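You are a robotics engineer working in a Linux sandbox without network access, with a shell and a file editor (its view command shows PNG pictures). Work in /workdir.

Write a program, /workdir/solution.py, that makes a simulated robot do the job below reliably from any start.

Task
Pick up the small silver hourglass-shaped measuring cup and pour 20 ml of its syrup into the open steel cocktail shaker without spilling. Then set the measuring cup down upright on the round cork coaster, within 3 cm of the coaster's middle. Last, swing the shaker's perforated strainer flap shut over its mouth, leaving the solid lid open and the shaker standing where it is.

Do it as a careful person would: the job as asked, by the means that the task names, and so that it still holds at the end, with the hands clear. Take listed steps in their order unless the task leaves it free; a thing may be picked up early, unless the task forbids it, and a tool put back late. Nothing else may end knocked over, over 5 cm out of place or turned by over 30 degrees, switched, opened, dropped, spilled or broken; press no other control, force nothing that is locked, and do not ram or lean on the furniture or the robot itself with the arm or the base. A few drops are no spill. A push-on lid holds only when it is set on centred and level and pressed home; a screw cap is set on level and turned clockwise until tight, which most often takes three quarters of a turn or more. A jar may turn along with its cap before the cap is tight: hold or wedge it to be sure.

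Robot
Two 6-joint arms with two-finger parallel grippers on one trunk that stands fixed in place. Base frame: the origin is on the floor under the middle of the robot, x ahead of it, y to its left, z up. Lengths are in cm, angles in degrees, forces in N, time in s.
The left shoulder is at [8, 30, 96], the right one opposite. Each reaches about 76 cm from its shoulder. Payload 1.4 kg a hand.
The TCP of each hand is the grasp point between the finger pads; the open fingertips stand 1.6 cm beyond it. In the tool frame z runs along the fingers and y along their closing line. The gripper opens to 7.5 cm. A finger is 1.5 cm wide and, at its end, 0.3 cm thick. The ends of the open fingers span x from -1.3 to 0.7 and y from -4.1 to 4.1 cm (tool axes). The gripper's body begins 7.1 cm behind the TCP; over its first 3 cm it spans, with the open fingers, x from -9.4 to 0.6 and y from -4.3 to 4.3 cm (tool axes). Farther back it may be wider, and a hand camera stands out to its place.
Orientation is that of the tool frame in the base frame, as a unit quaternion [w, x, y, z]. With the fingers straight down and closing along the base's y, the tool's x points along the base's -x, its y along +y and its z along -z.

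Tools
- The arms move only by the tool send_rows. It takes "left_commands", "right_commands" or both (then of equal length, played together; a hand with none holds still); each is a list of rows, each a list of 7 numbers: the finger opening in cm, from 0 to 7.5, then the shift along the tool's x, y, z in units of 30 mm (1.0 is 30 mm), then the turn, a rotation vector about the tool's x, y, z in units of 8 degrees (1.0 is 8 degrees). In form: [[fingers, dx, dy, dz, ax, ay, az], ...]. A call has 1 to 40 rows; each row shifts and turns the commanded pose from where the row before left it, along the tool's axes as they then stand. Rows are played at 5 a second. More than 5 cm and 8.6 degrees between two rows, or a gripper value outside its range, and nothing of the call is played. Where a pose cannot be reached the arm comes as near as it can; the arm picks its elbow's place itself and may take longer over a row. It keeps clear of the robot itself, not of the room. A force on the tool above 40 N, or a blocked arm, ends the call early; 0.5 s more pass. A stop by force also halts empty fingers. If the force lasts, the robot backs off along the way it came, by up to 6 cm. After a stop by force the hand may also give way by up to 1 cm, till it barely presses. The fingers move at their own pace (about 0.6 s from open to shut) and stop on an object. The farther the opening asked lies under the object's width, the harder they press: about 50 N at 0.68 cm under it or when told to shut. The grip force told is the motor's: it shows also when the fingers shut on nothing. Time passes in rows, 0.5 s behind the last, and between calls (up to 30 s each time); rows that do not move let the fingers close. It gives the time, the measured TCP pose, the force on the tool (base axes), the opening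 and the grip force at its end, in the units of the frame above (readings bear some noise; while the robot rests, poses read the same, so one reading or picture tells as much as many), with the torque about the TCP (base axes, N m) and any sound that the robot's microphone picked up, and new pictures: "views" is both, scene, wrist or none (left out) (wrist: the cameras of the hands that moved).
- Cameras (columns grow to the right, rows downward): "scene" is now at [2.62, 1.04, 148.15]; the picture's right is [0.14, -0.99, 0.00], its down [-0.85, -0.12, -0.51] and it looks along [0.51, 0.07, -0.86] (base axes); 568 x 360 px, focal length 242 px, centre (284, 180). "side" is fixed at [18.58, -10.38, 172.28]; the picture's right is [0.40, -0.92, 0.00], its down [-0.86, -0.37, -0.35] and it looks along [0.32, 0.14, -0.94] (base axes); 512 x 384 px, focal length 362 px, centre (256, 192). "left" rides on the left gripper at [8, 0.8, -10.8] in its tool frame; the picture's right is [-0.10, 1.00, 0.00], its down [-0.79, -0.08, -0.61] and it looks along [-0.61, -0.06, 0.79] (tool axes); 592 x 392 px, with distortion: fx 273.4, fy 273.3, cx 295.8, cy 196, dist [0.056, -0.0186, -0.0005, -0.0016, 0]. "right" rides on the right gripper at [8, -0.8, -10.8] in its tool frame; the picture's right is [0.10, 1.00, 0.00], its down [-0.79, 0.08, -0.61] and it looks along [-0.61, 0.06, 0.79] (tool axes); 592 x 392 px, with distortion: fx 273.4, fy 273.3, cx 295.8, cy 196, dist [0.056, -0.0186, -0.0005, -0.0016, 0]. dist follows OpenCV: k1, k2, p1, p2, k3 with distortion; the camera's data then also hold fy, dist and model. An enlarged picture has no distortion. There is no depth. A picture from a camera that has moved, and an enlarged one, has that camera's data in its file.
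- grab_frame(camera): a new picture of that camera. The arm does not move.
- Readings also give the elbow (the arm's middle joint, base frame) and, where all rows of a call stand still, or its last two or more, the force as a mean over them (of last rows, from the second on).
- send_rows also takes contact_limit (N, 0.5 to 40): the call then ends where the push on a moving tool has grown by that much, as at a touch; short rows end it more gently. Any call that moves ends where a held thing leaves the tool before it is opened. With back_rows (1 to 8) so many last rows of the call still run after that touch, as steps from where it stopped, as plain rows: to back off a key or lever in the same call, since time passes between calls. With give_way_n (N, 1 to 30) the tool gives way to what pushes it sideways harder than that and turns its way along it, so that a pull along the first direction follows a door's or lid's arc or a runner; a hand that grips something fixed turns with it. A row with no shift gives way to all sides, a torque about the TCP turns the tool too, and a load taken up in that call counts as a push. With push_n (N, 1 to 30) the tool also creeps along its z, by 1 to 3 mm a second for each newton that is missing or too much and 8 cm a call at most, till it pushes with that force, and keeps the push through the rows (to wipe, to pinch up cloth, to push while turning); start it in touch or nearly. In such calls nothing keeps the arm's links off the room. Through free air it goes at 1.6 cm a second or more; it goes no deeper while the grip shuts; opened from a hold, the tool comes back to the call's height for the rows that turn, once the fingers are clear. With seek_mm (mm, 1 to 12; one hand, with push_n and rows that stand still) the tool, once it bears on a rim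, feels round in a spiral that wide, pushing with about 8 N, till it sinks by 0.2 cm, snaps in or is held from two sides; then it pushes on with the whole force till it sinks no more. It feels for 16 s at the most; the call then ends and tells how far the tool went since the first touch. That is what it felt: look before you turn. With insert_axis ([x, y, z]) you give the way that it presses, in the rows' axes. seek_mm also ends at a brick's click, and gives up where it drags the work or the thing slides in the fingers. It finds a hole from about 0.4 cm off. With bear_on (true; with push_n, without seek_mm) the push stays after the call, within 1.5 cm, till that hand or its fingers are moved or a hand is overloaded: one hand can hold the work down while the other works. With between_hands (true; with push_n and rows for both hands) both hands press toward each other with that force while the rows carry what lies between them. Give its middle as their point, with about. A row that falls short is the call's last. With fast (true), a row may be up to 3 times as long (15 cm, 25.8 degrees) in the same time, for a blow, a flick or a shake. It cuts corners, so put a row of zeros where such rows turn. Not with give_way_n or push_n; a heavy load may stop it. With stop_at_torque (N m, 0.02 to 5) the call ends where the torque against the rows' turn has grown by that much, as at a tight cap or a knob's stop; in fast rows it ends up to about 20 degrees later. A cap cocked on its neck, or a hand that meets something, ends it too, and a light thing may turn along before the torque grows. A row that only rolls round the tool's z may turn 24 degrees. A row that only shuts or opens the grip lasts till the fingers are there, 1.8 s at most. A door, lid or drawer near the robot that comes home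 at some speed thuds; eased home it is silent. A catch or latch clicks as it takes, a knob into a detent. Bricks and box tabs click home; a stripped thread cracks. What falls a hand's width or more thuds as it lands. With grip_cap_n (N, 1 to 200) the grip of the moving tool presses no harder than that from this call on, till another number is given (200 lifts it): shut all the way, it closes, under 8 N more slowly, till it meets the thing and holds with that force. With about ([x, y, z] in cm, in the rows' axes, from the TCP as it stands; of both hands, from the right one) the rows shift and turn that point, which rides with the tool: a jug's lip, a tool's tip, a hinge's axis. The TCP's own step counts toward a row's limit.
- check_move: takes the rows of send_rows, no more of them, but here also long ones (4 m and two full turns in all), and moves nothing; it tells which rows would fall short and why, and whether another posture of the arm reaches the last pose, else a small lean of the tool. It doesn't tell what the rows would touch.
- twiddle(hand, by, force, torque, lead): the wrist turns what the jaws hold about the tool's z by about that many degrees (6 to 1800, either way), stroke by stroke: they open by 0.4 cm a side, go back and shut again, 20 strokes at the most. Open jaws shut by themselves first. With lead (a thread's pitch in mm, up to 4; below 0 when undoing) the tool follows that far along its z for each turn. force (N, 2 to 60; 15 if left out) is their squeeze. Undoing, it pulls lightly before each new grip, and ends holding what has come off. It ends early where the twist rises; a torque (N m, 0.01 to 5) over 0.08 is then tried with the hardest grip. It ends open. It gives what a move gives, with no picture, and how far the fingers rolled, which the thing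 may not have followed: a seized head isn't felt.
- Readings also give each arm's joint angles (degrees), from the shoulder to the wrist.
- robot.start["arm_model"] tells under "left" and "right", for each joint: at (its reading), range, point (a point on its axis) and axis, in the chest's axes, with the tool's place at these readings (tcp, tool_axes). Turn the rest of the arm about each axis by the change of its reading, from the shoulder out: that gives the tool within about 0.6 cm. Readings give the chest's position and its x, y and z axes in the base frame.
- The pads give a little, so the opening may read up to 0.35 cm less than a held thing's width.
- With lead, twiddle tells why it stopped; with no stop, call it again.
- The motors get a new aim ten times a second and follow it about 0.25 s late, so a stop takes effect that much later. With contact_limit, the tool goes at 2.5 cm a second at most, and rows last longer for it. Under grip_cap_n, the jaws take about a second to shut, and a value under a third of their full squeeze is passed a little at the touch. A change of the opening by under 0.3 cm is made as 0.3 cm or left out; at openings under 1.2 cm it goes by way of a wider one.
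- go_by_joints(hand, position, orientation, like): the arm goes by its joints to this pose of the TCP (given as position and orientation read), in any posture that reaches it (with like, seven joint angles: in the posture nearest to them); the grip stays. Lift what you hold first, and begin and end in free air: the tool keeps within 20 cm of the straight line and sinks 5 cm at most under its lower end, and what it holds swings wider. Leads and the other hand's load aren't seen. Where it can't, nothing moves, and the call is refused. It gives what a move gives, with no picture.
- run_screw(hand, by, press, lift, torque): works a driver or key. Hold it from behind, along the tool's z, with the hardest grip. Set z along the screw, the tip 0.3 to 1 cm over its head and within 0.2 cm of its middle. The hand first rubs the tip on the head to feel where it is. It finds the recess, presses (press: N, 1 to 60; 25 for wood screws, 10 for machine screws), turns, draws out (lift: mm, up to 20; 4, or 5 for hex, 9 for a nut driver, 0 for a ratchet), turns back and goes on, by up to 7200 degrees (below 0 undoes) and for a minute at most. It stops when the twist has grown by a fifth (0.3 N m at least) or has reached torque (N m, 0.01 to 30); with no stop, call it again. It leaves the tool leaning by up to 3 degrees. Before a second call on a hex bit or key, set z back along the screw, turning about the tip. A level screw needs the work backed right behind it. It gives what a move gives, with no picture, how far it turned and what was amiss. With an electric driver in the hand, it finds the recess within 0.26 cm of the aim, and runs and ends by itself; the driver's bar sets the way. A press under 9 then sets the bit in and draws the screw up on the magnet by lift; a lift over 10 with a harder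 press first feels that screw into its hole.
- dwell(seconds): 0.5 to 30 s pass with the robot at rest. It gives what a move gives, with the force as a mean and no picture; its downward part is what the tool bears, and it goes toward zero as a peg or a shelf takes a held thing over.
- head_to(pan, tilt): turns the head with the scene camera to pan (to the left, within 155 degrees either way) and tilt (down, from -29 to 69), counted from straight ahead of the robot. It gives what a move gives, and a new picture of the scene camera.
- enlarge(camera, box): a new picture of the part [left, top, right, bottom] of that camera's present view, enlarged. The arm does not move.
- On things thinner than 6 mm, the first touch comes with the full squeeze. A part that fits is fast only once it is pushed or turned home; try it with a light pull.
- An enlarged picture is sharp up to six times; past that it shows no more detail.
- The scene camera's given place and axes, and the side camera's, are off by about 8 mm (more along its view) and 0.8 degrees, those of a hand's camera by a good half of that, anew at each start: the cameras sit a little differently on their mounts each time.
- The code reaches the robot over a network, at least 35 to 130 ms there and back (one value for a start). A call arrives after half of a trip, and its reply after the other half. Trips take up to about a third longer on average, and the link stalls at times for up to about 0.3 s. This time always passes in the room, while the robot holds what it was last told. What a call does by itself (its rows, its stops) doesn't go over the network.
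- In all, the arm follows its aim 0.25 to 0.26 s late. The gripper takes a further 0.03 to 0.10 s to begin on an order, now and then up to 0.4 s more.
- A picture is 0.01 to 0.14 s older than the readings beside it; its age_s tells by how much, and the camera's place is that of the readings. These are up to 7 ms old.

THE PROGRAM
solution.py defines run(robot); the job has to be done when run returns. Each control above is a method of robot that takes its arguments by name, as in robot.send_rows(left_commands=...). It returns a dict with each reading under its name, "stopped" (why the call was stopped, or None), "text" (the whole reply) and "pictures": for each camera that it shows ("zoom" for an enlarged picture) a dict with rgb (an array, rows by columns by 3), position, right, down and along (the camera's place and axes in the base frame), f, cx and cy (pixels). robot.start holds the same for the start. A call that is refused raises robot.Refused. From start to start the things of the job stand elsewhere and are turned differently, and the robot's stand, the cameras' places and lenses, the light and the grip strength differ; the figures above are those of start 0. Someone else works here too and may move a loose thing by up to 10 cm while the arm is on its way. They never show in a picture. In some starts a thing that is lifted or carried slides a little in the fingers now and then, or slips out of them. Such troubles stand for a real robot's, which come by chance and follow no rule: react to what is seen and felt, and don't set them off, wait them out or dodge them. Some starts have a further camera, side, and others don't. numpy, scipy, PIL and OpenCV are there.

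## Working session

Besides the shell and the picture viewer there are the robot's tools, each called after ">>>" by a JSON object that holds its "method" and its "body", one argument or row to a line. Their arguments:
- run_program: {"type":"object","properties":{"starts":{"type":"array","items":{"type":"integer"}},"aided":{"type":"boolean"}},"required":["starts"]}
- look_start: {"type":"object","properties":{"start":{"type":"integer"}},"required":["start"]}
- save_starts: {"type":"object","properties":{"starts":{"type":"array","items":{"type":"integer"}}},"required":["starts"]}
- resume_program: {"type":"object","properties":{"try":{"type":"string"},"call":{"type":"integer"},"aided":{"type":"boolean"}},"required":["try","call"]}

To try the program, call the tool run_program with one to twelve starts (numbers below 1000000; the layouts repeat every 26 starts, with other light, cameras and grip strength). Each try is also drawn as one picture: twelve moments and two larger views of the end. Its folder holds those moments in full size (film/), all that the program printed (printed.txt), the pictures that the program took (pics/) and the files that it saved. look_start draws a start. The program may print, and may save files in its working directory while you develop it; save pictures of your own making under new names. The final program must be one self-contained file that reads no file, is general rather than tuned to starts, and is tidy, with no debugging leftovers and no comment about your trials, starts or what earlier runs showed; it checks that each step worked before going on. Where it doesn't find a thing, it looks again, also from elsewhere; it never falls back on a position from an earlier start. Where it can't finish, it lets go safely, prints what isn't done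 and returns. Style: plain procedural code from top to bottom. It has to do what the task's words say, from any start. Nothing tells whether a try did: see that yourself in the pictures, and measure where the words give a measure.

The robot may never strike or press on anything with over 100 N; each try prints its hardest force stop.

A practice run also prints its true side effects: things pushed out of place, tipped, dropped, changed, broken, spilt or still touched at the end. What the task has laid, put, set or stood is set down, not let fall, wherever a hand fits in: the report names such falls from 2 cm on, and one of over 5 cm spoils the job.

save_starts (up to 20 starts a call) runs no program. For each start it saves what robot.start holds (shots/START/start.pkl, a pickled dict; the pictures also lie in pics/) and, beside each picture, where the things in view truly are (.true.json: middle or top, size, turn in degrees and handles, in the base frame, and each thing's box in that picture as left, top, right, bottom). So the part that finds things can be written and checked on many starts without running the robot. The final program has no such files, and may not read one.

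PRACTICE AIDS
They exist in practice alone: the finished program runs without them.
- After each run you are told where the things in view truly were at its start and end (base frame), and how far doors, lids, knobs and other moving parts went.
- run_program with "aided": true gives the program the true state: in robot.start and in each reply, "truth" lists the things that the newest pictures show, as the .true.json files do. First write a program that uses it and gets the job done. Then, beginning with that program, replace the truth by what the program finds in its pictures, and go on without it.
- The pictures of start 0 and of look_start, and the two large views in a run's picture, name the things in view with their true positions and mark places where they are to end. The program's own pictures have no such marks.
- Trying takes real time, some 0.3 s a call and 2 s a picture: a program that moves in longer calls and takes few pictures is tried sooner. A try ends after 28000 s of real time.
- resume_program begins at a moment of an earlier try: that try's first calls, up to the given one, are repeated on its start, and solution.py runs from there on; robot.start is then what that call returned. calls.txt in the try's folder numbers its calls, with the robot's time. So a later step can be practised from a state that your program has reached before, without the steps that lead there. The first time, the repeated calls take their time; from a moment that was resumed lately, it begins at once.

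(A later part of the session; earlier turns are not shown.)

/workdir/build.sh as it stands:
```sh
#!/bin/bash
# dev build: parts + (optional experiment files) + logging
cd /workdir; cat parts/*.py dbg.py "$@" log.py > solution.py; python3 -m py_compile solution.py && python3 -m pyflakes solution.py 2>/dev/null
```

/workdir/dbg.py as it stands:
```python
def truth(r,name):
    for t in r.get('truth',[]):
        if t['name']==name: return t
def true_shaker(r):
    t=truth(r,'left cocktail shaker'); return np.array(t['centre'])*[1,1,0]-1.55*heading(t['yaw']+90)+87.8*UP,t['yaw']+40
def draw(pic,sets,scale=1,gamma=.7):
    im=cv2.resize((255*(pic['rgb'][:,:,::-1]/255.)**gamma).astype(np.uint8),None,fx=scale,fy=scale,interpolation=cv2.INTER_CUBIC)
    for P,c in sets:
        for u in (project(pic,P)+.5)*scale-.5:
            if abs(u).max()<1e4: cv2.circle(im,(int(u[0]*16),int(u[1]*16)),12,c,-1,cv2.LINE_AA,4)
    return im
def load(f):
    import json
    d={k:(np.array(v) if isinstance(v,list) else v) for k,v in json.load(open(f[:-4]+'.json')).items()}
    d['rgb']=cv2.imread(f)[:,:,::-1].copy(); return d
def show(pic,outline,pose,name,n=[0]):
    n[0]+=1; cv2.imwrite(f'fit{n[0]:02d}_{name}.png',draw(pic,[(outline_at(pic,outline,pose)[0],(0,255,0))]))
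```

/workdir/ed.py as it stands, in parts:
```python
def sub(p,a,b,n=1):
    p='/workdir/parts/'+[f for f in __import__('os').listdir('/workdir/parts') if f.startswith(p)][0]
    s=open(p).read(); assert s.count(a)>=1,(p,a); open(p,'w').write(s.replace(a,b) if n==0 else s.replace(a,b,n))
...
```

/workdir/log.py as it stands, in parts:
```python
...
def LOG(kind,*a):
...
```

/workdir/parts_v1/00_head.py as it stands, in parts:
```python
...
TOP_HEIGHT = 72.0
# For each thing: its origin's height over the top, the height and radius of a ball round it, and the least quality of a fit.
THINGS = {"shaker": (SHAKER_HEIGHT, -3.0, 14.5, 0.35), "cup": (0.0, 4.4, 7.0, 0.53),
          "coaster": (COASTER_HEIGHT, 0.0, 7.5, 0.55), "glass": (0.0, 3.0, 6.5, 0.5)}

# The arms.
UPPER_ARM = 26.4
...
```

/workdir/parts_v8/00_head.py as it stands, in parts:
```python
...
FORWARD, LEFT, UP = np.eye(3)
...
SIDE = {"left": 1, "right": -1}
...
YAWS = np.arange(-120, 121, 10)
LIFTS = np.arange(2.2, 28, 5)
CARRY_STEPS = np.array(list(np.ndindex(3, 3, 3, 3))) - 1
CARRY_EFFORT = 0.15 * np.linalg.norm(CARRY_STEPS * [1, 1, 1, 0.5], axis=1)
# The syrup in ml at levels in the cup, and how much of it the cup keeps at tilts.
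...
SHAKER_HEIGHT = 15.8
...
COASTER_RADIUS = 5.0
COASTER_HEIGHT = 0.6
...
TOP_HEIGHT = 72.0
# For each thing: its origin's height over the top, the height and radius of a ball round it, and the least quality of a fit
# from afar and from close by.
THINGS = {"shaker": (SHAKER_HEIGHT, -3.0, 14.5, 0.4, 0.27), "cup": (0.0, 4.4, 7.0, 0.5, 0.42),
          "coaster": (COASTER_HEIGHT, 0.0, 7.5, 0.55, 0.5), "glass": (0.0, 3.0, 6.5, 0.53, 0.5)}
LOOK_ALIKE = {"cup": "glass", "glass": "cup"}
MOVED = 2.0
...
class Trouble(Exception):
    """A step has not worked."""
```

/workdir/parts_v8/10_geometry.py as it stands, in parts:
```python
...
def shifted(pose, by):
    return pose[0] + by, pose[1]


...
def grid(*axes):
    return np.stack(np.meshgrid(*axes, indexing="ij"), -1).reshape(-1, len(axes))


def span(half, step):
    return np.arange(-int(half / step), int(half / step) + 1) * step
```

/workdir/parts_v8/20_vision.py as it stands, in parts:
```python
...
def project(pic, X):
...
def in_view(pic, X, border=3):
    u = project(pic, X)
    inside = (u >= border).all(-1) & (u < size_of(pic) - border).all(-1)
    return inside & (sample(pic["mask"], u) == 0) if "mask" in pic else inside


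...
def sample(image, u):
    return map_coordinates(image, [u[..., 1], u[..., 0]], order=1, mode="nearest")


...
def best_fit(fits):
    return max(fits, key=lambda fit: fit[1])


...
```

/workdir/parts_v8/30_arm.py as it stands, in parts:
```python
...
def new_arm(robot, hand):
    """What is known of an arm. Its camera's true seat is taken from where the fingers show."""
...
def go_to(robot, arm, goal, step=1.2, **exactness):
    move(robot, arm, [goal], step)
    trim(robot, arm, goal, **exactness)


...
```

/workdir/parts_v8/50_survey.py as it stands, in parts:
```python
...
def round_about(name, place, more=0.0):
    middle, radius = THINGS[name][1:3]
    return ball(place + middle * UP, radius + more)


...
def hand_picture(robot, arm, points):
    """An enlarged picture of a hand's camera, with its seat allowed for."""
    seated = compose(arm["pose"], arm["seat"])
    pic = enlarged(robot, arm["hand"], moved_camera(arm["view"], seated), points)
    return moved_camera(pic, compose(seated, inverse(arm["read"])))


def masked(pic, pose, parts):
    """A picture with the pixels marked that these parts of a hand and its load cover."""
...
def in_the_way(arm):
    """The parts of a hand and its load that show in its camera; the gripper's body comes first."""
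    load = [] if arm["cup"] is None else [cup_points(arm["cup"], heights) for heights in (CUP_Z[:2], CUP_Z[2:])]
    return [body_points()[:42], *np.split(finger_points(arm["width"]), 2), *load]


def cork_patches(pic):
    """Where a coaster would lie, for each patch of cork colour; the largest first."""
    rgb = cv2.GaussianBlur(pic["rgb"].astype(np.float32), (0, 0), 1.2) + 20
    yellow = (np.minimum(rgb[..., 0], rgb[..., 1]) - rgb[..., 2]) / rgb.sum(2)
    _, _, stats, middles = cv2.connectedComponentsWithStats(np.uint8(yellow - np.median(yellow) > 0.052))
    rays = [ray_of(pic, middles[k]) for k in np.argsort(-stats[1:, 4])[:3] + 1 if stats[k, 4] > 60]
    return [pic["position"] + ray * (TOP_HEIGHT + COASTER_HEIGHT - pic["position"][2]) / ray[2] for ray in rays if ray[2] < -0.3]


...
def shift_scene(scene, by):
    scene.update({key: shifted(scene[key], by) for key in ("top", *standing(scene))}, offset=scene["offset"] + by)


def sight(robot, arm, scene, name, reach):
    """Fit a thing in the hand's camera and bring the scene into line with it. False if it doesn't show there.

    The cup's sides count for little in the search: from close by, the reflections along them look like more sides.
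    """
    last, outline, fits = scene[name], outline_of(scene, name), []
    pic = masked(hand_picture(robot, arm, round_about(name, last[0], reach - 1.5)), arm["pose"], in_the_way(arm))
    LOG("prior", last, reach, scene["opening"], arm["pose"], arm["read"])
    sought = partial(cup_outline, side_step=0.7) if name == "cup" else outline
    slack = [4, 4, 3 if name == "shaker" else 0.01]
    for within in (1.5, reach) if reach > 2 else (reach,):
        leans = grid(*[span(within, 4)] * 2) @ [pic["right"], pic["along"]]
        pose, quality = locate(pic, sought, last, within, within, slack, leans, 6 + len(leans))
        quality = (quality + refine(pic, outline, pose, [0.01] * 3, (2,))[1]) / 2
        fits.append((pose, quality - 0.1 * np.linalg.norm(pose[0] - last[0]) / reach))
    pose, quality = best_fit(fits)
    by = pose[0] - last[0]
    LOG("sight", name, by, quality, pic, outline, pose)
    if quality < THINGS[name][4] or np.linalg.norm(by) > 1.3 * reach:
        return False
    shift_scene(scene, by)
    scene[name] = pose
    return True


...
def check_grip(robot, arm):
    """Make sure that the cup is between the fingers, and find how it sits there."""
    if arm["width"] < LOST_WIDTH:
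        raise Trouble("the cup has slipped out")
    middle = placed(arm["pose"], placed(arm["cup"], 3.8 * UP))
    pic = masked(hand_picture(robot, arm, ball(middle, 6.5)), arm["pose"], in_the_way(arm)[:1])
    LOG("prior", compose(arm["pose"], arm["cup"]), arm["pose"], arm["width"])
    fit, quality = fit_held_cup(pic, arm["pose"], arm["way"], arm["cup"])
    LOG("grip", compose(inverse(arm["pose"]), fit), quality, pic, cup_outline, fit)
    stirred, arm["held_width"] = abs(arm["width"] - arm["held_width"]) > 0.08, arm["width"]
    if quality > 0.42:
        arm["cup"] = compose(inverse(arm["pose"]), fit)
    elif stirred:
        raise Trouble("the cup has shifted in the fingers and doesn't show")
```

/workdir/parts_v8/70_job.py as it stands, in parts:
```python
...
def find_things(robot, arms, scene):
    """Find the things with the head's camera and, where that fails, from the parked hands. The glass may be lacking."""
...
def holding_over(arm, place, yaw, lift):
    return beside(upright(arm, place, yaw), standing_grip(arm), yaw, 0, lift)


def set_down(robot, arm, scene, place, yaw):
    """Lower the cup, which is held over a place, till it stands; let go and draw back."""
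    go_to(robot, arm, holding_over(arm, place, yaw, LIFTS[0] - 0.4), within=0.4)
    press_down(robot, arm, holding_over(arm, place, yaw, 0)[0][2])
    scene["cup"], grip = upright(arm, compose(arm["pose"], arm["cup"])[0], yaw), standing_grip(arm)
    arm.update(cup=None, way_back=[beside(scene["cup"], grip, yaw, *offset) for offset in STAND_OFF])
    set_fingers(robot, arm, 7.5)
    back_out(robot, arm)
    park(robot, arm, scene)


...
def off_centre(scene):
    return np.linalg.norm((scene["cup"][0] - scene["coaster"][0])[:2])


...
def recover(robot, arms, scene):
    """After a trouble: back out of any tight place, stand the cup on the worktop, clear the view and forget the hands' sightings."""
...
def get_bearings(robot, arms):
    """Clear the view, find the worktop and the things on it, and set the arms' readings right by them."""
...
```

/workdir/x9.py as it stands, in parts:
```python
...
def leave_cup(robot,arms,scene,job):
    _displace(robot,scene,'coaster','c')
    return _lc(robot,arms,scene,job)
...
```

```bash
cd /workdir; export OMP_NUM_THREADS=1; cat ed.py; python3 - <<'EOF'
from ed import *
sub('50','''def cork_patches(pic):
    """Where a coaster would lie, for each patch of cork colour; the largest first."""
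    rgb = cv2.GaussianBlur(pic["rgb"].astype(np.float32), (0, 0), 1.2) + 20
    yellow = (np.minimum(rgb[..., 0], rgb[..., 1]) - rgb[..., 2]) / rgb.sum(2)
    _, _, stats, middles = cv2.connectedComponentsWithStats(np.uint8(yellow - np.median(yellow) > 0.052))
''','''def cork_pixels(pic):
    rgb = cv2.GaussianBlur(pic["rgb"].astype(np.float32), (0, 0), 1.2) + 20
    yellow = (np.minimum(rgb[..., 0], rgb[..., 1]) - rgb[..., 2]) / rgb.sum(2)
    return np.uint8(yellow - np.median(yellow) > 0.052)


def fit_cork(pic, place):
    """The coaster's middle near a place, from its colour in a close view, and how well the colour matches its shape."""
    steps, pixels, fits = span(12, 0.15), cork_pixels(pic), []
    plane = grid(steps, steps, [0.0]).reshape(len(steps), len(steps), 3)
    disc = np.float32(np.linalg.norm(plane, axis=2) < COASTER_RADIUS)
    for rise in span(0.9, 0.1):
        points = place + plane + rise * UP
        shown = in_view(pic, points)
        cork = shown & (sample(pixels, project(pic, points)) > 0)
        both, expected = (cv2.filter2D(np.float32(a), -1, disc, borderType=cv2.BORDER_CONSTANT) for a in (cork, shown))
        match = both / (expected + cork.sum() - both + 60) - 0.01 * rise ** 2
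        fits.append((points.reshape(-1, 3)[match.argmax()], match.max()))
    return best_fit(fits)


def cork_patches(pic):
    """Where a coaster would lie, for each patch of cork colour; the largest first."""
    _, _, stats, middles = cv2.connectedComponentsWithStats(cork_pixels(pic))
''')
sub('70','''def set_down(robot, arm, scene, place, yaw):
    """Lower the cup, which is held over a place, till it stands; let go and draw back."""
    go_to(robot, arm, holding_over(arm, place, yaw, LIFTS[0] - 0.4), within=0.4)
''','''def centre_over_coaster(robot, arm, scene, yaw):
    """Bring the held cup over the coaster's middle as the hand sees it. Gives the place below it: the bare top if no cork shows."""
    for _ in range(3):
        last = scene["coaster"][0]
        pic = masked(hand_picture(robot, arm, round_about("coaster", last, 4)), arm["pose"], in_the_way(arm))
        place, match = fit_cork(pic, last)
        LOG("cork", place - last, match, pic, coaster_outline, (place, np.eye(3)))
        if match < 0.6:
            return last - COASTER_HEIGHT * UP
        if np.linalg.norm(place - last) > 4.5:
            scene["coaster"] = shifted(scene["coaster"], (place - last) * [1, 1, 0])
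            raise Trouble("the coaster has been moved")
        shift_scene(scene, place - last)
        go_to(robot, arm, holding_over(arm, place, yaw, HOVER), within=0.4)
        if np.linalg.norm(place - last) < 1.5:
            break
    return place


def set_down(robot, arm, scene, place, yaw):
    """Lower the cup, which is held over a place, till it stands; let go and draw back."""
    go_to(robot, arm, holding_over(arm, place, yaw, HOVER), within=0.4)
    if np.linalg.norm(place - scene["coaster"][0]) < COASTER_RADIUS:
        place = centre_over_coaster(robot, arm, scene, yaw)
''')
sub('00','''LIFTS = np.arange(2.2, 28, 5)
''','''LIFTS = np.arange(2.2, 28, 5)
HOVER = 1.8
''')
sub('00','''# For each thing: its origin's height over the top, the height and radius of a ball round it, and the least quality of a fit
# from afar and from close by.
THINGS = {"shaker": (SHAKER_HEIGHT, -3.0, 14.5, 0.4, 0.27), "cup": (0.0, 4.4, 7.0, 0.5, 0.42),
          "coaster": (COASTER_HEIGHT, 0.0, 7.5, 0.55, 0.5), "glass": (0.0, 3.0, 6.5, 0.53, 0.5)}
''','''# For each thing: its origin's height over the top, the height and radius of a ball round it, and the least quality of a fit.
THINGS = {"shaker": (SHAKER_HEIGHT, -3.0, 14.5, 0.4), "cup": (0.0, 4.4, 7.0, 0.5),
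          "coaster": (COASTER_HEIGHT, 0.0, 7.5, 0.55), "glass": (0.0, 3.0, 6.5, 0.53)}
CLOSE_QUALITY = {"shaker": 0.27, "cup": 0.42}
''')
sub('50','quality < THINGS[name][4] or','quality < CLOSE_QUALITY[name] or')
sub('50','    if quality > 0.42:\n','    if quality > CLOSE_QUALITY["cup"]:\n')
EOF
grep -n "THINGS\[name\]\[4\]" parts/*.py
cat > x10.py <<'EOF'

def run(robot):
    arms={hand:new_arm(robot,hand) for hand in SIDE}
    scene=get_bearings(robot,arms); job={}
    for k in range(8):
        try:
            if k: recover(robot,arms,scene)
            find_things(robot,arms,scene); leave_cup(robot,arms,scene,job); print('off',off_centre(scene)); return
        except Trouble as t: print(t); LOG('TROUBLE',t)
_und=undisturbed
def undisturbed(robot,arm,scene,names): return _und(robot,arm,scene,[n for n in names if n!='coaster'])
EOF
./build.sh x9.py x10.py
```

```text
def sub(p,a,b,n=1):
    p='/workdir/parts/'+[f for f in __import__('os').listdir('/workdir/parts') if f.startswith(p)][0]
    s=open(p).read(); assert s.count(a)>=1,(p,a); open(p,'w').write(s.replace(a,b) if n==0 else s.replace(a,b,n))
def cut(p,a,b,new):
    p='/workdir/parts/'+[f for f in __import__('os').listdir('/workdir/parts') if f.startswith(p)][0]
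    s=open(p).read(); i=s.index(a); j=s.index(b,i) if b else len(s); open(p,'w').write(s[:i]+new+s[j:])
```

>>> {"method": "run_program", "body": {
  "starts": [21,8,5,7,9,13,14,19,22,4]
}}

```text
start 21: the program ran to its end; ended at 153 s after 133 calls; force stops 0; side effects: none; picture: runs/043_start21/film.png
truly, at the start (base frame, cm): jigger middle [32.4, 2.0, 76.4], turned -40.0 degrees; left cocktail shaker middle [46.6, 4.2, 79.9], turned -17.0 degrees; coaster middle [54.3, -23.1, 72.3], turned -46.0 degrees; left cocktail shaker strainer middle [50.6, 4.6, 92.5], turned to 102.0 degrees (shut 0.0, open 104.0); left cocktail shaker lid middle [43.0, 7.6, 91.9], turned to 102.1 degrees (shut 0.0, open 104.0); shot glass middle [54.1, 18.7, 75.0], turned 45.0 degrees; glasswasher start button middle [50.9, -29.7, 64.1], slid to -0.0 (shut 0.0, open 0.2); glasswasher program dial middle [31.9, -12.0, 64.7], turned to 0.0 degrees (shut 0.0, open 240.0)
truly, at the end (base frame, cm): jigger middle [48.6, -16.0, 77.0], turned -52.0 degrees; left cocktail shaker middle [46.6, 4.2, 79.9], turned -17.0 degrees; coaster middle [47.4, -16.4, 72.3], turned -42.0 degrees; left cocktail shaker strainer middle [50.6, 4.6, 92.5], turned to 102.0 degrees (shut 0.0, open 104.0); left cocktail shaker lid middle [43.0, 7.6, 91.9], turned to 102.1 degrees (shut 0.0, open 104.0); shot glass middle [54.1, 18.7, 75.0], turned 45.0 degrees; glasswasher start button middle [50.9, -29.7, 64.1], slid to -0.0 (shut 0.0, open 0.2); glasswasher program dial middle [31.9, -12.0, 64.7], turned to 0.0 degrees (shut 0.0, open 240.0); glasswasher power button middle [25.4, -4.3, 64.1], slid to -0.0 (shut 0.0, open 0.2)
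truly, parts that move: left cocktail shaker strainer turns from 0 (shut) to 104 (open) degrees: 102 at the start, 102 to 102 on the way, 102 at the end; left cocktail shaker lid turns from 0 (shut) to 104 (open) degrees: 102.1 at the start, 102.1 to 102.1 on the way, 102.1 at the end; glasswasher start button slides from 0 (shut) to 2 (open) mm: -0 at the start, -0 to -0 on the way, -0 at the end; glasswasher program dial turns from 0 (shut) to 240 (open) degrees: 0 at the start, 0 to 0 on the way, 0 at the end; glasswasher power button slides from 0 (shut) to 2 (open) mm: -0 at the start, -0 to -0 on the way, -0 at the end; glasswasher door turns from 0 (shut) to 88 (open) degrees: -0 at the start, -0 to -0 on the way, -0 at the end; machine isolator switch turns from 0 (shut) to 90 (open) degrees: 90 at the start, 90 to 90 on the way, 90 at the end
hook c coaster [4.5 8.3 0. ]
off 1.3930681524627273
real 491 s

start 8: the program ran to its end; ended at 94 s after 94 calls; force stops 0; side effects: none; picture: runs/043_start8/film.png
truly, at the start (base frame, cm): jigger middle [35.1, 5.2, 76.4], turned -62.0 degrees; left cocktail shaker middle [70.6, 6.9, 79.9], turned 1.0 degrees; coaster middle [56.3, -13.7, 72.3], turned 112.0 degrees; left cocktail shaker strainer middle [74.3, 8.5, 92.5], turned to 102.0 degrees (shut 0.0, open 104.0); glasswasher start button middle [50.9, -29.7, 64.1], slid to -0.0 (shut 0.0, open 0.2); shot glass middle [64.6, 29.3, 75.0], turned 45.0 degrees; glasswasher program dial middle [31.9, -12.0, 64.7], turned to 0.0 degrees (shut 0.0, open 240.0); left cocktail shaker lid middle [66.1, 8.9, 91.9], turned to 102.1 degrees (shut 0.0, open 104.0)
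truly, at the end (base frame, cm): jigger middle [57.1, -13.4, 77.0], turned -63.0 degrees; left cocktail shaker middle [70.6, 6.9, 79.9], turned 1.0 degrees; coaster middle [56.3, -13.7, 72.3], turned 112.0 degrees; left cocktail shaker strainer middle [74.3, 8.5, 92.5], turned to 102.0 degrees (shut 0.0, open 104.0); glasswasher start button middle [50.9, -29.7, 64.1], slid to -0.0 (shut 0.0, open 0.2); glasswasher program dial middle [31.9, -12.0, 64.7], turned to 0.0 degrees (shut 0.0, open 240.0); shot glass middle [64.6, 29.3, 75.0], turned 45.0 degrees; glasswasher power button middle [25.4, -4.3, 64.1], slid to -0.0 (shut 0.0, open 0.2); left cocktail shaker lid middle [66.1, 8.9, 91.9], turned to 102.1 degrees (shut 0.0, open 104.0)
truly, parts that move: left cocktail shaker strainer turns from 0 (shut) to 104 (open) degrees: 102 at the start, 102 to 102 on the way, 102 at the end; glasswasher start button slides from 0 (shut) to 2 (open) mm: -0 at the start, -0 to -0 on the way, -0 at the end; glasswasher program dial turns from 0 (shut) to 240 (open) degrees: 0 at the start, 0 to 0 on the way, 0 at the end; left cocktail shaker lid turns from 0 (shut) to 104 (open) degrees: 102.1 at the start, 102.1 to 102.1 on the way, 102.1 at the end; glasswasher door turns from 0 (shut) to 88 (open) degrees: -0 at the start, -0 to -0 on the way, -0 at the end; machine isolator switch turns from 0 (shut) to 90 (open) degrees: 90 at the start, 90 to 90 on the way, 90 at the end; glasswasher power button slides from 0 (shut) to 2 (open) mm: -0 at the start, -0 to -0 on the way, -0 at the end
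hook c coaster [ 2.2 -4.4  0. ]
off 1.152453066606388
real 283 s

start 5: the program ran to its end; ended at 145 s after 155 calls; force stops 0; side effects: none; picture: runs/043_start5/film.png
truly, at the start (base frame, cm): jigger middle [34.0, 0.9, 76.4], turned 172.0 degrees; left cocktail shaker middle [44.9, 16.2, 79.9], turned -31.0 degrees; coaster middle [54.2, -11.2, 72.3], turned -50.0 degrees; left cocktail shaker strainer middle [48.9, 15.6, 92.5], turned to 102.0 degrees (shut 0.0, open 104.0); left cocktail shaker lid middle [42.2, 20.3, 91.9], turned to 102.1 degrees (shut 0.0, open 104.0); shot glass middle [51.8, 23.5, 75.0], turned 45.0 degrees; glasswasher start button middle [50.9, -22.6, 64.1], slid to -0.0 (shut 0.0, open 0.2); glasswasher program dial middle [31.9, -4.9, 64.7], turned to 0.0 degrees (shut 0.0, open 240.0)
truly, at the end (base frame, cm): jigger middle [55.1, -10.8, 77.0], turned 178.0 degrees; left cocktail shaker middle [44.9, 16.2, 79.9], turned -31.0 degrees; coaster middle [54.2, -11.2, 72.3], turned -50.0 degrees; left cocktail shaker strainer middle [48.9, 15.6, 92.5], turned to 102.0 degrees (shut 0.0, open 104.0); left cocktail shaker lid middle [42.2, 20.3, 91.9], turned to 102.1 degrees (shut 0.0, open 104.0); shot glass middle [51.8, 23.5, 75.0], turned 45.0 degrees; glasswasher start button middle [50.9, -22.6, 64.1], slid to -0.0 (shut 0.0, open 0.2); glasswasher program dial middle [31.9, -4.9, 64.7], turned to 0.0 degrees (shut 0.0, open 240.0)
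truly, parts that move: left cocktail shaker strainer turns from 0 (shut) to 104 (open) degrees: 102 at the start, 102 to 102 on the way, 102 at the end; left cocktail shaker lid turns from 0 (shut) to 104 (open) degrees: 102.1 at the start, 102.1 to 102.1 on the way, 102.1 at the end; glasswasher start button slides from 0 (shut) to 2 (open) mm: -0 at the start, -0 to -0 on the way, -0 at the end; glasswasher program dial turns from 0 (shut) to 240 (open) degrees: 0 at the start, 0 to 0 on the way, 0 at the end; glasswasher door turns from 0 (shut) to 88 (open) degrees: -0 at the start, -0 to -0 on the way, -0 at the end; glasswasher power button slides from 0 (shut) to 2 (open) mm: -0 at the start, -0 to -0 on the way, -0 at the end; machine isolator switch turns from 0 (shut) to 90 (open) degrees: 90 at the start, 90 to 90 on the way, 90 at the end
hook c coaster [4.  5.5 0. ]
the coaster has been moved
off 1.0347184791241695
real 695 s

start 7: the program ran to its end; ended at 136 s after 130 calls; force stops 0; side effects: none; picture: runs/043_start7/film.png
truly, at the start (base frame, cm): jigger middle [30.4, -1.6, 76.4], turned 173.0 degrees; left cocktail shaker middle [47.1, 2.6, 79.9], turned -51.0 degrees; coaster middle [52.8, -15.6, 72.3], turned 24.0 degrees; left cocktail shaker strainer middle [50.6, 0.7, 92.5], turned to 102.0 degrees (shut 0.0, open 104.0); shot glass middle [50.6, 22.3, 75.0], turned 45.0 degrees; left cocktail shaker lid middle [46.0, 7.4, 91.9], turned to 102.1 degrees (shut 0.0, open 104.0); glasswasher start button middle [47.4, -26.2, 64.1], slid to -0.0 (shut 0.0, open 0.2); glasswasher program dial middle [28.3, -8.4, 64.7], turned to 0.0 degrees (shut 0.0, open 240.0)
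truly, at the end (base frame, cm): jigger middle [53.6, -14.9, 77.0], turned 176.0 degrees; left cocktail shaker middle [47.1, 2.6, 79.9], turned -51.0 degrees; coaster middle [52.8, -15.5, 72.3], turned 24.0 degrees; left cocktail shaker strainer middle [50.6, 0.7, 92.5], turned to 102.0 degrees (shut 0.0, open 104.0); left cocktail shaker lid middle [46.0, 7.4, 91.9], turned to 102.1 degrees (shut 0.0, open 104.0); shot glass middle [50.6, 22.3, 75.0], turned 45.0 degrees; glasswasher start button middle [47.4, -26.2, 64.1], slid to -0.0 (shut 0.0, open 0.2); glasswasher program dial middle [28.3, -8.4, 64.7], turned to 0.0 degrees (shut 0.0, open 240.0)
truly, parts that move: left cocktail shaker strainer turns from 0 (shut) to 104 (open) degrees: 102 at the start, 102 to 102 on the way, 102 at the end; left cocktail shaker lid turns from 0 (shut) to 104 (open) degrees: 102.1 at the start, 102.1 to 102.1 on the way, 102.1 at the end; glasswasher start button slides from 0 (shut) to 2 (open) mm: -0 at the start, -0 to -0 on the way, -0 at the end; glasswasher program dial turns from 0 (shut) to 240 (open) degrees: 0 at the start, 0 to 0 on the way, 0 at the end; glasswasher door turns from 0 (shut) to 88 (open) degrees: -0 at the start, -0 to -0 on the way, -0 at the end; glasswasher power button slides from 0 (shut) to 2 (open) mm: -0 at the start, -0 to -0 on the way, -0 at the end
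hook c coaster [-4.1  2.9  0. ]
the coaster has been moved
off 1.1457895375431997
real 347 s

start 9: the program ran to its end; ended at 139 s after 127 calls; force stops 0; side effects: none; picture: runs/043_start9/film.png
truly, at the start (base frame, cm): jigger middle [42.1, -4.7, 76.4], turned -66.0 degrees; left cocktail shaker middle [62.6, 8.1, 79.9], turned 163.0 degrees; coaster middle [62.7, -11.0, 72.3], turned -109.0 degrees; left cocktail shaker strainer middle [58.6, 7.7, 92.5], turned to 102.0 degrees (shut 0.0, open 104.0); shot glass middle [57.0, 21.2, 75.0], turned 45.0 degrees; glasswasher start button middle [47.4, -26.2, 64.1], slid to -0.0 (shut 0.0, open 0.2); glasswasher program dial middle [28.3, -8.4, 64.7], turned to 0.0 degrees (shut 0.0, open 240.0); left cocktail shaker lid middle [66.2, 4.8, 91.9], turned to 102.1 degrees (shut 0.0, open 104.0)
truly, at the end (base frame, cm): jigger middle [63.8, -11.0, 77.0], turned -67.0 degrees; left cocktail shaker middle [62.6, 8.1, 79.9], turned 163.0 degrees; coaster middle [62.7, -11.0, 72.3], turned -109.0 degrees; left cocktail shaker strainer middle [58.6, 7.7, 92.5], turned to 102.0 degrees (shut 0.0, open 104.0); shot glass middle [57.0, 21.2, 75.0], turned 45.0 degrees; glasswasher start button middle [47.4, -26.2, 64.1], slid to -0.0 (shut 0.0, open 0.2); glasswasher program dial middle [28.3, -8.4, 64.7], turned to 0.0 degrees (shut 0.0, open 240.0)
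truly, parts that move: left cocktail shaker strainer turns from 0 (shut) to 104 (open) degrees: 102 at the start, 102 to 102 on the way, 102 at the end; glasswasher start button slides from 0 (shut) to 2 (open) mm: -0 at the start, -0 to -0 on the way, -0 at the end; glasswasher program dial turns from 0 (shut) to 240 (open) degrees: 0 at the start, 0 to 0 on the way, 0 at the end; left cocktail shaker lid turns from 0 (shut) to 104 (open) degrees: 102.1 at the start, 102.1 to 102.1 on the way, 102.1 at the end; glasswasher door turns from 0 (shut) to 88 (open) degrees: -0 at the start, -0 to -0 on the way, -0 at the end; machine isolator switch turns from 0 (shut) to 90 (open) degrees: 90 at the start, 90 to 90 on the way, 90 at the end
hook c coaster [-8.  -1.3  0. ]
the coaster has been moved
off 1.022097343357491
real 363 s

start 13: the program ran to its end; ended at 81 s after 77 calls; force stops 0; side effects: none; picture: runs/043_start13/film.png
truly, at the start (base frame, cm): jigger middle [41.2, 11.0, 76.4], turned -128.0 degrees; left cocktail shaker middle [69.0, 3.0, 79.9], turned 19.0 degrees; coaster middle [42.1, -2.1, 72.3], turned 147.0 degrees; left cocktail shaker strainer middle [72.0, 5.7, 92.5], turned to 102.0 degrees (shut 0.0, open 104.0); shot glass middle [53.7, 25.4, 75.0], turned 45.0 degrees; glasswasher start button middle [50.9, -22.6, 64.1], slid to -0.0 (shut 0.0, open 0.2); glasswasher program dial middle [31.9, -4.9, 64.7], turned to 0.0 degrees (shut 0.0, open 240.0); left cocktail shaker lid middle [64.1, 3.5, 91.9], turned to 102.1 degrees (shut 0.0, open 104.0)
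truly, at the end (base frame, cm): jigger middle [42.8, -1.1, 77.0], turned -128.0 degrees; left cocktail shaker middle [69.0, 3.0, 79.9], turned 19.0 degrees; coaster middle [42.2, -2.1, 72.3], turned 147.0 degrees; left cocktail shaker strainer middle [72.0, 5.7, 92.5], turned to 102.0 degrees (shut 0.0, open 104.0); shot glass middle [53.7, 25.4, 75.0], turned 45.0 degrees; glasswasher start button middle [50.9, -22.6, 64.1], slid to -0.0 (shut 0.0, open 0.2); glasswasher program dial middle [31.9, -4.9, 64.7], turned to 0.0 degrees (shut 0.0, open 240.0)
truly, parts that move: left cocktail shaker strainer turns from 0 (shut) to 104 (open) degrees: 102 at the start, 102 to 102 on the way, 102 at the end; glasswasher start button slides from 0 (shut) to 2 (open) mm: -0 at the start, -0 to -0 on the way, -0 at the end; glasswasher program dial turns from 0 (shut) to 240 (open) degrees: 0 at the start, 0 to 0 on the way, 0 at the end; left cocktail shaker lid turns from 0 (shut) to 104 (open) degrees: 102.1 at the start, 102.1 to 102.1 on the way, 102.1 at the end; glasswasher door turns from 0 (shut) to 88 (open) degrees: -0 at the start, -0 to -0 on the way, -0 at the end; glasswasher power button slides from 0 (shut) to 2 (open) mm: -0 at the start, -0 to -0 on the way, -0 at the end
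hook c coaster [ 4.3 -1.6  0. ]
off 1.407866466501655
real 351 s

start 14: the program ran to its end; ended at 145 s after 137 calls; force stops 0; side effects: none; picture: runs/043_start14/film.png
truly, at the start (base frame, cm): jigger middle [39.2, 1.6, 76.4], turned 177.0 degrees; left cocktail shaker middle [64.5, 8.3, 79.9], turned -108.0 degrees; coaster middle [55.1, 0.1, 72.3], turned 142.0 degrees; left cocktail shaker strainer middle [64.8, 4.3, 92.5], turned to 102.0 degrees (shut 0.0, open 104.0); shot glass middle [58.1, 29.8, 75.0], turned 45.0 degrees; glasswasher start button middle [47.4, -26.2, 64.1], slid to -0.0 (shut 0.0, open 0.2); left cocktail shaker lid middle [67.8, 11.9, 91.9], turned to 102.1 degrees (shut 0.0, open 104.0); glasswasher program dial middle [28.3, -8.4, 64.7], turned to 0.0 degrees (shut 0.0, open 240.0)
truly, at the end (base frame, cm): jigger middle [55.8, 0.6, 77.0], turned 179.0 degrees; left cocktail shaker middle [64.5, 8.3, 79.9], turned -108.0 degrees; coaster middle [55.1, 0.1, 72.3], turned 142.0 degrees; left cocktail shaker strainer middle [64.8, 4.3, 92.5], turned to 102.0 degrees (shut 0.0, open 104.0); shot glass middle [58.1, 29.8, 75.0], turned 45.0 degrees; glasswasher start button middle [47.4, -26.2, 64.1], slid to -0.0 (shut 0.0, open 0.2); glasswasher program dial middle [28.3, -8.4, 64.7], turned to 0.0 degrees (shut 0.0, open 240.0); left cocktail shaker lid middle [67.8, 11.9, 91.9], turned to 102.1 degrees (shut 0.0, open 104.0)
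truly, parts that move: left cocktail shaker strainer turns from 0 (shut) to 104 (open) degrees: 102 at the start, 102 to 102 on the way, 102 at the end; glasswasher start button slides from 0 (shut) to 2 (open) mm: -0 at the start, -0 to -0 on the way, -0 at the end; left cocktail shaker lid turns from 0 (shut) to 104 (open) degrees: 102.1 at the start, 102.1 to 102.1 on the way, 102.1 at the end; glasswasher program dial turns from 0 (shut) to 240 (open) degrees: 0 at the start, 0 to 0 on the way, 0 at the end; glasswasher door turns from 0 (shut) to 88 (open) degrees: -0 at the start, -0 to -0 on the way, -0 at the end; machine isolator switch turns from 0 (shut) to 90 (open) degrees: 90 at the start, 90 to 90 on the way, 90 at the end
hook c coaster [ 5.6 -8.   0. ]
the coaster has been moved
off 0.9668573786245346
real 406 s

start 19: the program ran to its end; ended at 87 s after 88 calls; force stops 0; side effects: none; picture: runs/043_start19/film.png
truly, at the start (base frame, cm): jigger middle [38.1, 12.4, 76.4], turned -77.0 degrees; left cocktail shaker middle [55.5, 14.3, 79.9], turned 65.0 degrees; coaster middle [58.5, -16.2, 72.3], turned 152.0 degrees; left cocktail shaker strainer middle [55.7, 18.3, 92.5], turned to 102.0 degrees (shut 0.0, open 104.0); left cocktail shaker lid middle [51.7, 11.1, 91.9], turned to 102.1 degrees (shut 0.0, open 104.0); shot glass middle [60.4, 24.9, 75.0], turned 45.0 degrees; glasswasher start button middle [50.9, -22.6, 64.1], slid to -0.0 (shut 0.0, open 0.2); glasswasher program dial middle [31.9, -4.9, 64.7], turned to 0.0 degrees (shut 0.0, open 240.0)
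truly, at the end (base frame, cm): jigger middle [59.4, -15.8, 77.0], turned -78.0 degrees; left cocktail shaker middle [55.5, 14.3, 79.9], turned 65.0 degrees; coaster middle [58.5, -16.2, 72.3], turned 152.0 degrees; left cocktail shaker strainer middle [55.7, 18.3, 92.5], turned to 102.0 degrees (shut 0.0, open 104.0); left cocktail shaker lid middle [51.7, 11.1, 91.9], turned to 102.1 degrees (shut 0.0, open 104.0); shot glass middle [60.4, 24.9, 75.0], turned 45.0 degrees; glasswasher start button middle [50.9, -22.6, 64.1], slid to -0.0 (shut 0.0, open 0.2); glasswasher program dial middle [31.9, -4.9, 64.7], turned to 0.0 degrees (shut 0.0, open 240.0)
truly, parts that move: left cocktail shaker strainer turns from 0 (shut) to 104 (open) degrees: 102 at the start, 102 to 102 on the way, 102 at the end; left cocktail shaker lid turns from 0 (shut) to 104 (open) degrees: 102.1 at the start, 102.1 to 102.1 on the way, 102.1 at the end; glasswasher start button slides from 0 (shut) to 2 (open) mm: -0 at the start, -0 to -0 on the way, -0 at the end; glasswasher program dial turns from 0 (shut) to 240 (open) degrees: 0 at the start, 0 to 0 on the way, 0 at the end; glasswasher door turns from 0 (shut) to 88 (open) degrees: -0 at the start, -0 to -0 on the way, -0 at the end; machine isolator switch turns from 0 (shut) to 90 (open) degrees: 90 at the start, 90 to 90 on the way, 90 at the end
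hook c coaster [-0.9  4.5  0. ]
off 1.5905788847710878
real 242 s

start 22: the program ran to its end; ended at 146 s after 133 calls; force stops 0; side effects: none; picture: runs/043_start22/film.png
truly, at the start (base frame, cm): jigger middle [40.2, 6.9, 76.4], turned 119.0 degrees; left cocktail shaker middle [52.0, 0.0, 79.9], turned -20.0 degrees; coaster middle [54.1, -15.5, 72.3], turned -34.0 degrees; left cocktail shaker strainer middle [56.0, 0.1, 92.5], turned to 102.0 degrees (shut 0.0, open 104.0); shot glass middle [51.0, 27.2, 75.0], turned 45.0 degrees; glasswasher start button middle [47.4, -26.2, 64.1], slid to -0.0 (shut 0.0, open 0.2); left cocktail shaker lid middle [48.5, 3.6, 91.9], turned to 102.1 degrees (shut 0.0, open 104.0); glasswasher program dial middle [28.3, -8.4, 64.7], turned to 0.0 degrees (shut 0.0, open 240.0)
truly, at the end (base frame, cm): jigger middle [54.6, -15.2, 77.0], turned 115.0 degrees; left cocktail shaker middle [52.0, 0.0, 79.9], turned -20.0 degrees; coaster middle [54.1, -15.5, 72.3], turned -34.0 degrees; left cocktail shaker strainer middle [56.0, 0.1, 92.5], turned to 102.0 degrees (shut 0.0, open 104.0); shot glass middle [51.0, 27.2, 75.0], turned 45.0 degrees; left cocktail shaker lid middle [48.5, 3.6, 91.9], turned to 102.1 degrees (shut 0.0, open 104.0); glasswasher start button middle [47.4, -26.2, 64.1], slid to -0.0 (shut 0.0, open 0.2); glasswasher program dial middle [28.3, -8.4, 64.7], turned to 0.0 degrees (shut 0.0, open 240.0)
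truly, parts that move: left cocktail shaker strainer turns from 0 (shut) to 104 (open) degrees: 102 at the start, 102 to 102 on the way, 102 at the end; glasswasher start button slides from 0 (shut) to 2 (open) mm: -0 at the start, -0 to -0 on the way, -0 at the end; left cocktail shaker lid turns from 0 (shut) to 104 (open) degrees: 102.1 at the start, 102.1 to 102.1 on the way, 102.1 at the end; glasswasher program dial turns from 0 (shut) to 240 (open) degrees: 0 at the start, 0 to 0 on the way, 0 at the end; glasswasher door turns from 0 (shut) to 88 (open) degrees: -0 at the start, -0 to -0 on the way, -0 at the end
hook c coaster [5.5 3.8 0. ]
the coaster has been moved
off 0.8223298466610139
real 374 s

start 4: the program ran to its end; ended at 73 s after 75 calls; force stops 0; side effects: none; picture: runs/043_start4/film.png
truly, at the start (base frame, cm): jigger middle [46.3, 3.0, 76.4], turned -164.0 degrees; left cocktail shaker middle [65.3, 7.3, 79.9], turned -169.0 degrees; coaster middle [56.1, -9.6, 72.3], turned -107.0 degrees; left cocktail shaker strainer middle [61.9, 5.1, 92.5], turned to 102.0 degrees (shut 0.0, open 104.0); shot glass middle [50.6, 27.6, 75.0], turned 45.0 degrees; glasswasher start button middle [47.4, -26.2, 64.1], slid to -0.0 (shut 0.0, open 0.2); glasswasher program dial middle [28.3, -8.4, 64.7], turned to 0.0 degrees (shut 0.0, open 240.0); left cocktail shaker lid middle [70.0, 6.0, 91.9], turned to 102.1 degrees (shut 0.0, open 104.0)
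truly, at the end (base frame, cm): jigger middle [57.0, -10.1, 77.0], turned -164.0 degrees; left cocktail shaker middle [65.3, 7.3, 79.9], turned -169.0 degrees; coaster middle [56.2, -9.6, 72.3], turned -107.0 degrees; left cocktail shaker strainer middle [61.9, 5.1, 92.5], turned to 102.0 degrees (shut 0.0, open 104.0); shot glass middle [50.6, 27.6, 75.0], turned 45.0 degrees; glasswasher start button middle [47.4, -26.2, 64.1], slid to -0.0 (shut 0.0, open 0.2); glasswasher program dial middle [28.3, -8.4, 64.7], turned to 0.0 degrees (shut 0.0, open 240.0)
truly, parts that move: left cocktail shaker strainer turns from 0 (shut) to 104 (open) degrees: 102 at the start, 102 to 102 on the way, 102 at the end; glasswasher start button slides from 0 (shut) to 2 (open) mm: -0 at the start, -0 to -0 on the way, -0 at the end; glasswasher program dial turns from 0 (shut) to 240 (open) degrees: 0 at the start, 0 to 0 on the way, 0 at the end; left cocktail shaker lid turns from 0 (shut) to 104 (open) degrees: 102.1 at the start, 102.1 to 102.1 on the way, 102.1 at the end; glasswasher door turns from 0 (shut) to 88 (open) degrees: -0 at the start, -0 to -0 on the way, -0 at the end; machine isolator switch turns from 0 (shut) to 90 (open) degrees: 90 at the start, 90 to 90 on the way, 90 at the end
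hook c coaster [-0.9  4.   0. ]
off 1.459922594943065
real 321 s
```

```bash
cd /workdir; grep -v ' rows ' runs/043_start21/log.txt | grep -v 'grip\|glass\|shaker' | cut -c1-200; for d in runs/043_*; do echo $d; grep ' cork ' $d/log.txt | cut -c1-60; done
```

```text
7 survey cup [32.3   1.89 72.  ] 0.62
7 survey coaster [ 54.81 -23.16  72.6 ] 0.94
7 calibrate2 left [-0.27 -1.74  0.29] [-0.29  0.28  0.66] 0.61 lean [ 1.74 -0.28] #1
7 calibrate2 right [-1.7   1.74  1.06] [ 0.09 -1.01 -0.1 ] 0.67 lean [-1.76 -1.68] #2
7 survey cup [32.35  1.91 72.  ] 0.66
7 survey coaster [ 54.8  -23.15  72.6 ] 0.95
7 HOOK c coaster [4.54 8.35 0.  ]
7 carry right 1.61 9 2.20 80 70
7 route 1.00 3 [30.86 -6.56 81.1 ] z[ 0.12  0.68 -0.72]
19 survey cup [32.37  1.87 72.  ] 0.61
19 sight cup [-0.23  0.31  0.28] 0.72 lean [-0.14 -0.94] #3
25 sight cup [-0.   -0.03 -0.16] 0.68 lean [0.83 0.64] #4
27 sight cup [ 0.14 -0.05 -0.06] 0.64 lean [0.25 0.92] #5
64 cork [-12. -12.   0.] 0.00 lean [0. 0.] #15
77 pressed [2.39 2.14 2.02 1.72 1.38 1.19 0.99 0.63 0.39 0.12 0.08 0.08 0.06]
83 route 0.85 4 [ 30. -35.  96.] z[ 0.44  0.37 -0.82]
87 survey cup [ 59.65 -13.18  72.66] 0.79
87 survey coaster [ 47.57 -16.33  72.66] 0.93
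87 carry right 0.63 4 2.20 20 20
87 route 1.00 3 [ 51.57 -16.12  81.76] z[ 0.65  0.24 -0.72]
94 survey cup [ 60.1  -13.27  72.06] 0.27
94 survey cup [57.99 -9.93 72.06] 0.16
94 sight cup [-0.1  -0.34 -0.72] 0.69 lean [ 0.68 -0.15] #16
100 sight cup [ 0.07 -0.26 -0.02] 0.65 lean [ 0.22 -0.18] #17
103 sight cup [ 0.01 -0.17 -0.03] 0.65 lean [1.32 0.54] #18
126 cork [-0.15  0.6   0.5 ] 0.95 lean [0. 0.] #23
142 pressed [1.6  1.6  1.74 1.76 1.49 1.19 0.97 0.6  0.32 0.17 0.12 0.08]
148 route 1.00 3 [ 30. -35.  96.] z[ 0.44  0.37 -0.82]
151 survey cup [ 48.71 -15.98  72.39] 0.62
151 survey coaster [ 47.41 -16.49  72.39] 0.81
runs/043_start13
54 cork [-3.75  1.5  -0.1 ] 0.95 lean [0. 0.] #11
57 cork [-0.3   0.45 -0.2 ] 0.95 lean [0. 0.] #12
runs/043_start14
59 cork [-5.25  7.8  -0.2 ] 0.88 lean [0. 0.] #13
120 cork [0.  0.  0.1] 0.96 lean [0. 0.] #21
runs/043_start19
64 cork [ 1.35 -4.2  -0.4 ] 0.94 lean [0. 0.] #16
66 cork [-0.15 -0.15  0.1 ] 0.96 lean [0. 0.] #17
runs/043_start21
64 cork [-12. -12.   0.] 0.00 lean [0. 0.] #15
126 cork [-0.15  0.6   0.5 ] 0.95 lean [0. 0.] #23
runs/043_start22
62 cork [-5.25 -3.   -0.4 ] 0.87 lean [0. 0.] #14
126 cork [ 0.15 -0.15 -0.2 ] 0.97 lean [0. 0.] #21
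runs/043_start4
49 cork [ 0.6 -3.9 -0.1] 0.91 lean [0. 0.] #10
52 cork [ 0.3 -0.3  0.1] 0.95 lean [0. 0.] #11
runs/043_start5
58 cork [-3.   -5.25 -0.3 ] 0.90 lean [0. 0.] #13
124 cork [ 0.3  -0.15 -0.4 ] 0.95 lean [0. 0.] #21
runs/043_start7
52 cork [ 4.65 -3.   -0.4 ] 0.92 lean [0. 0.] #12
115 cork [ 0.3 -0.3  0. ] 0.97 lean [0. 0.] #20
runs/043_start8
65 cork [-2.55  1.05 -0.8 ] 0.95 lean [0. 0.] #16
68 cork [0.  0.  0.4] 0.92 lean [0. 0.] #17
runs/043_start9
56 cork [6.45 0.45 0.5 ] 0.93 lean [0. 0.] #12
118 cork [ 0.   -0.15  0.  ] 0.95 lean [0. 0.] #19
```

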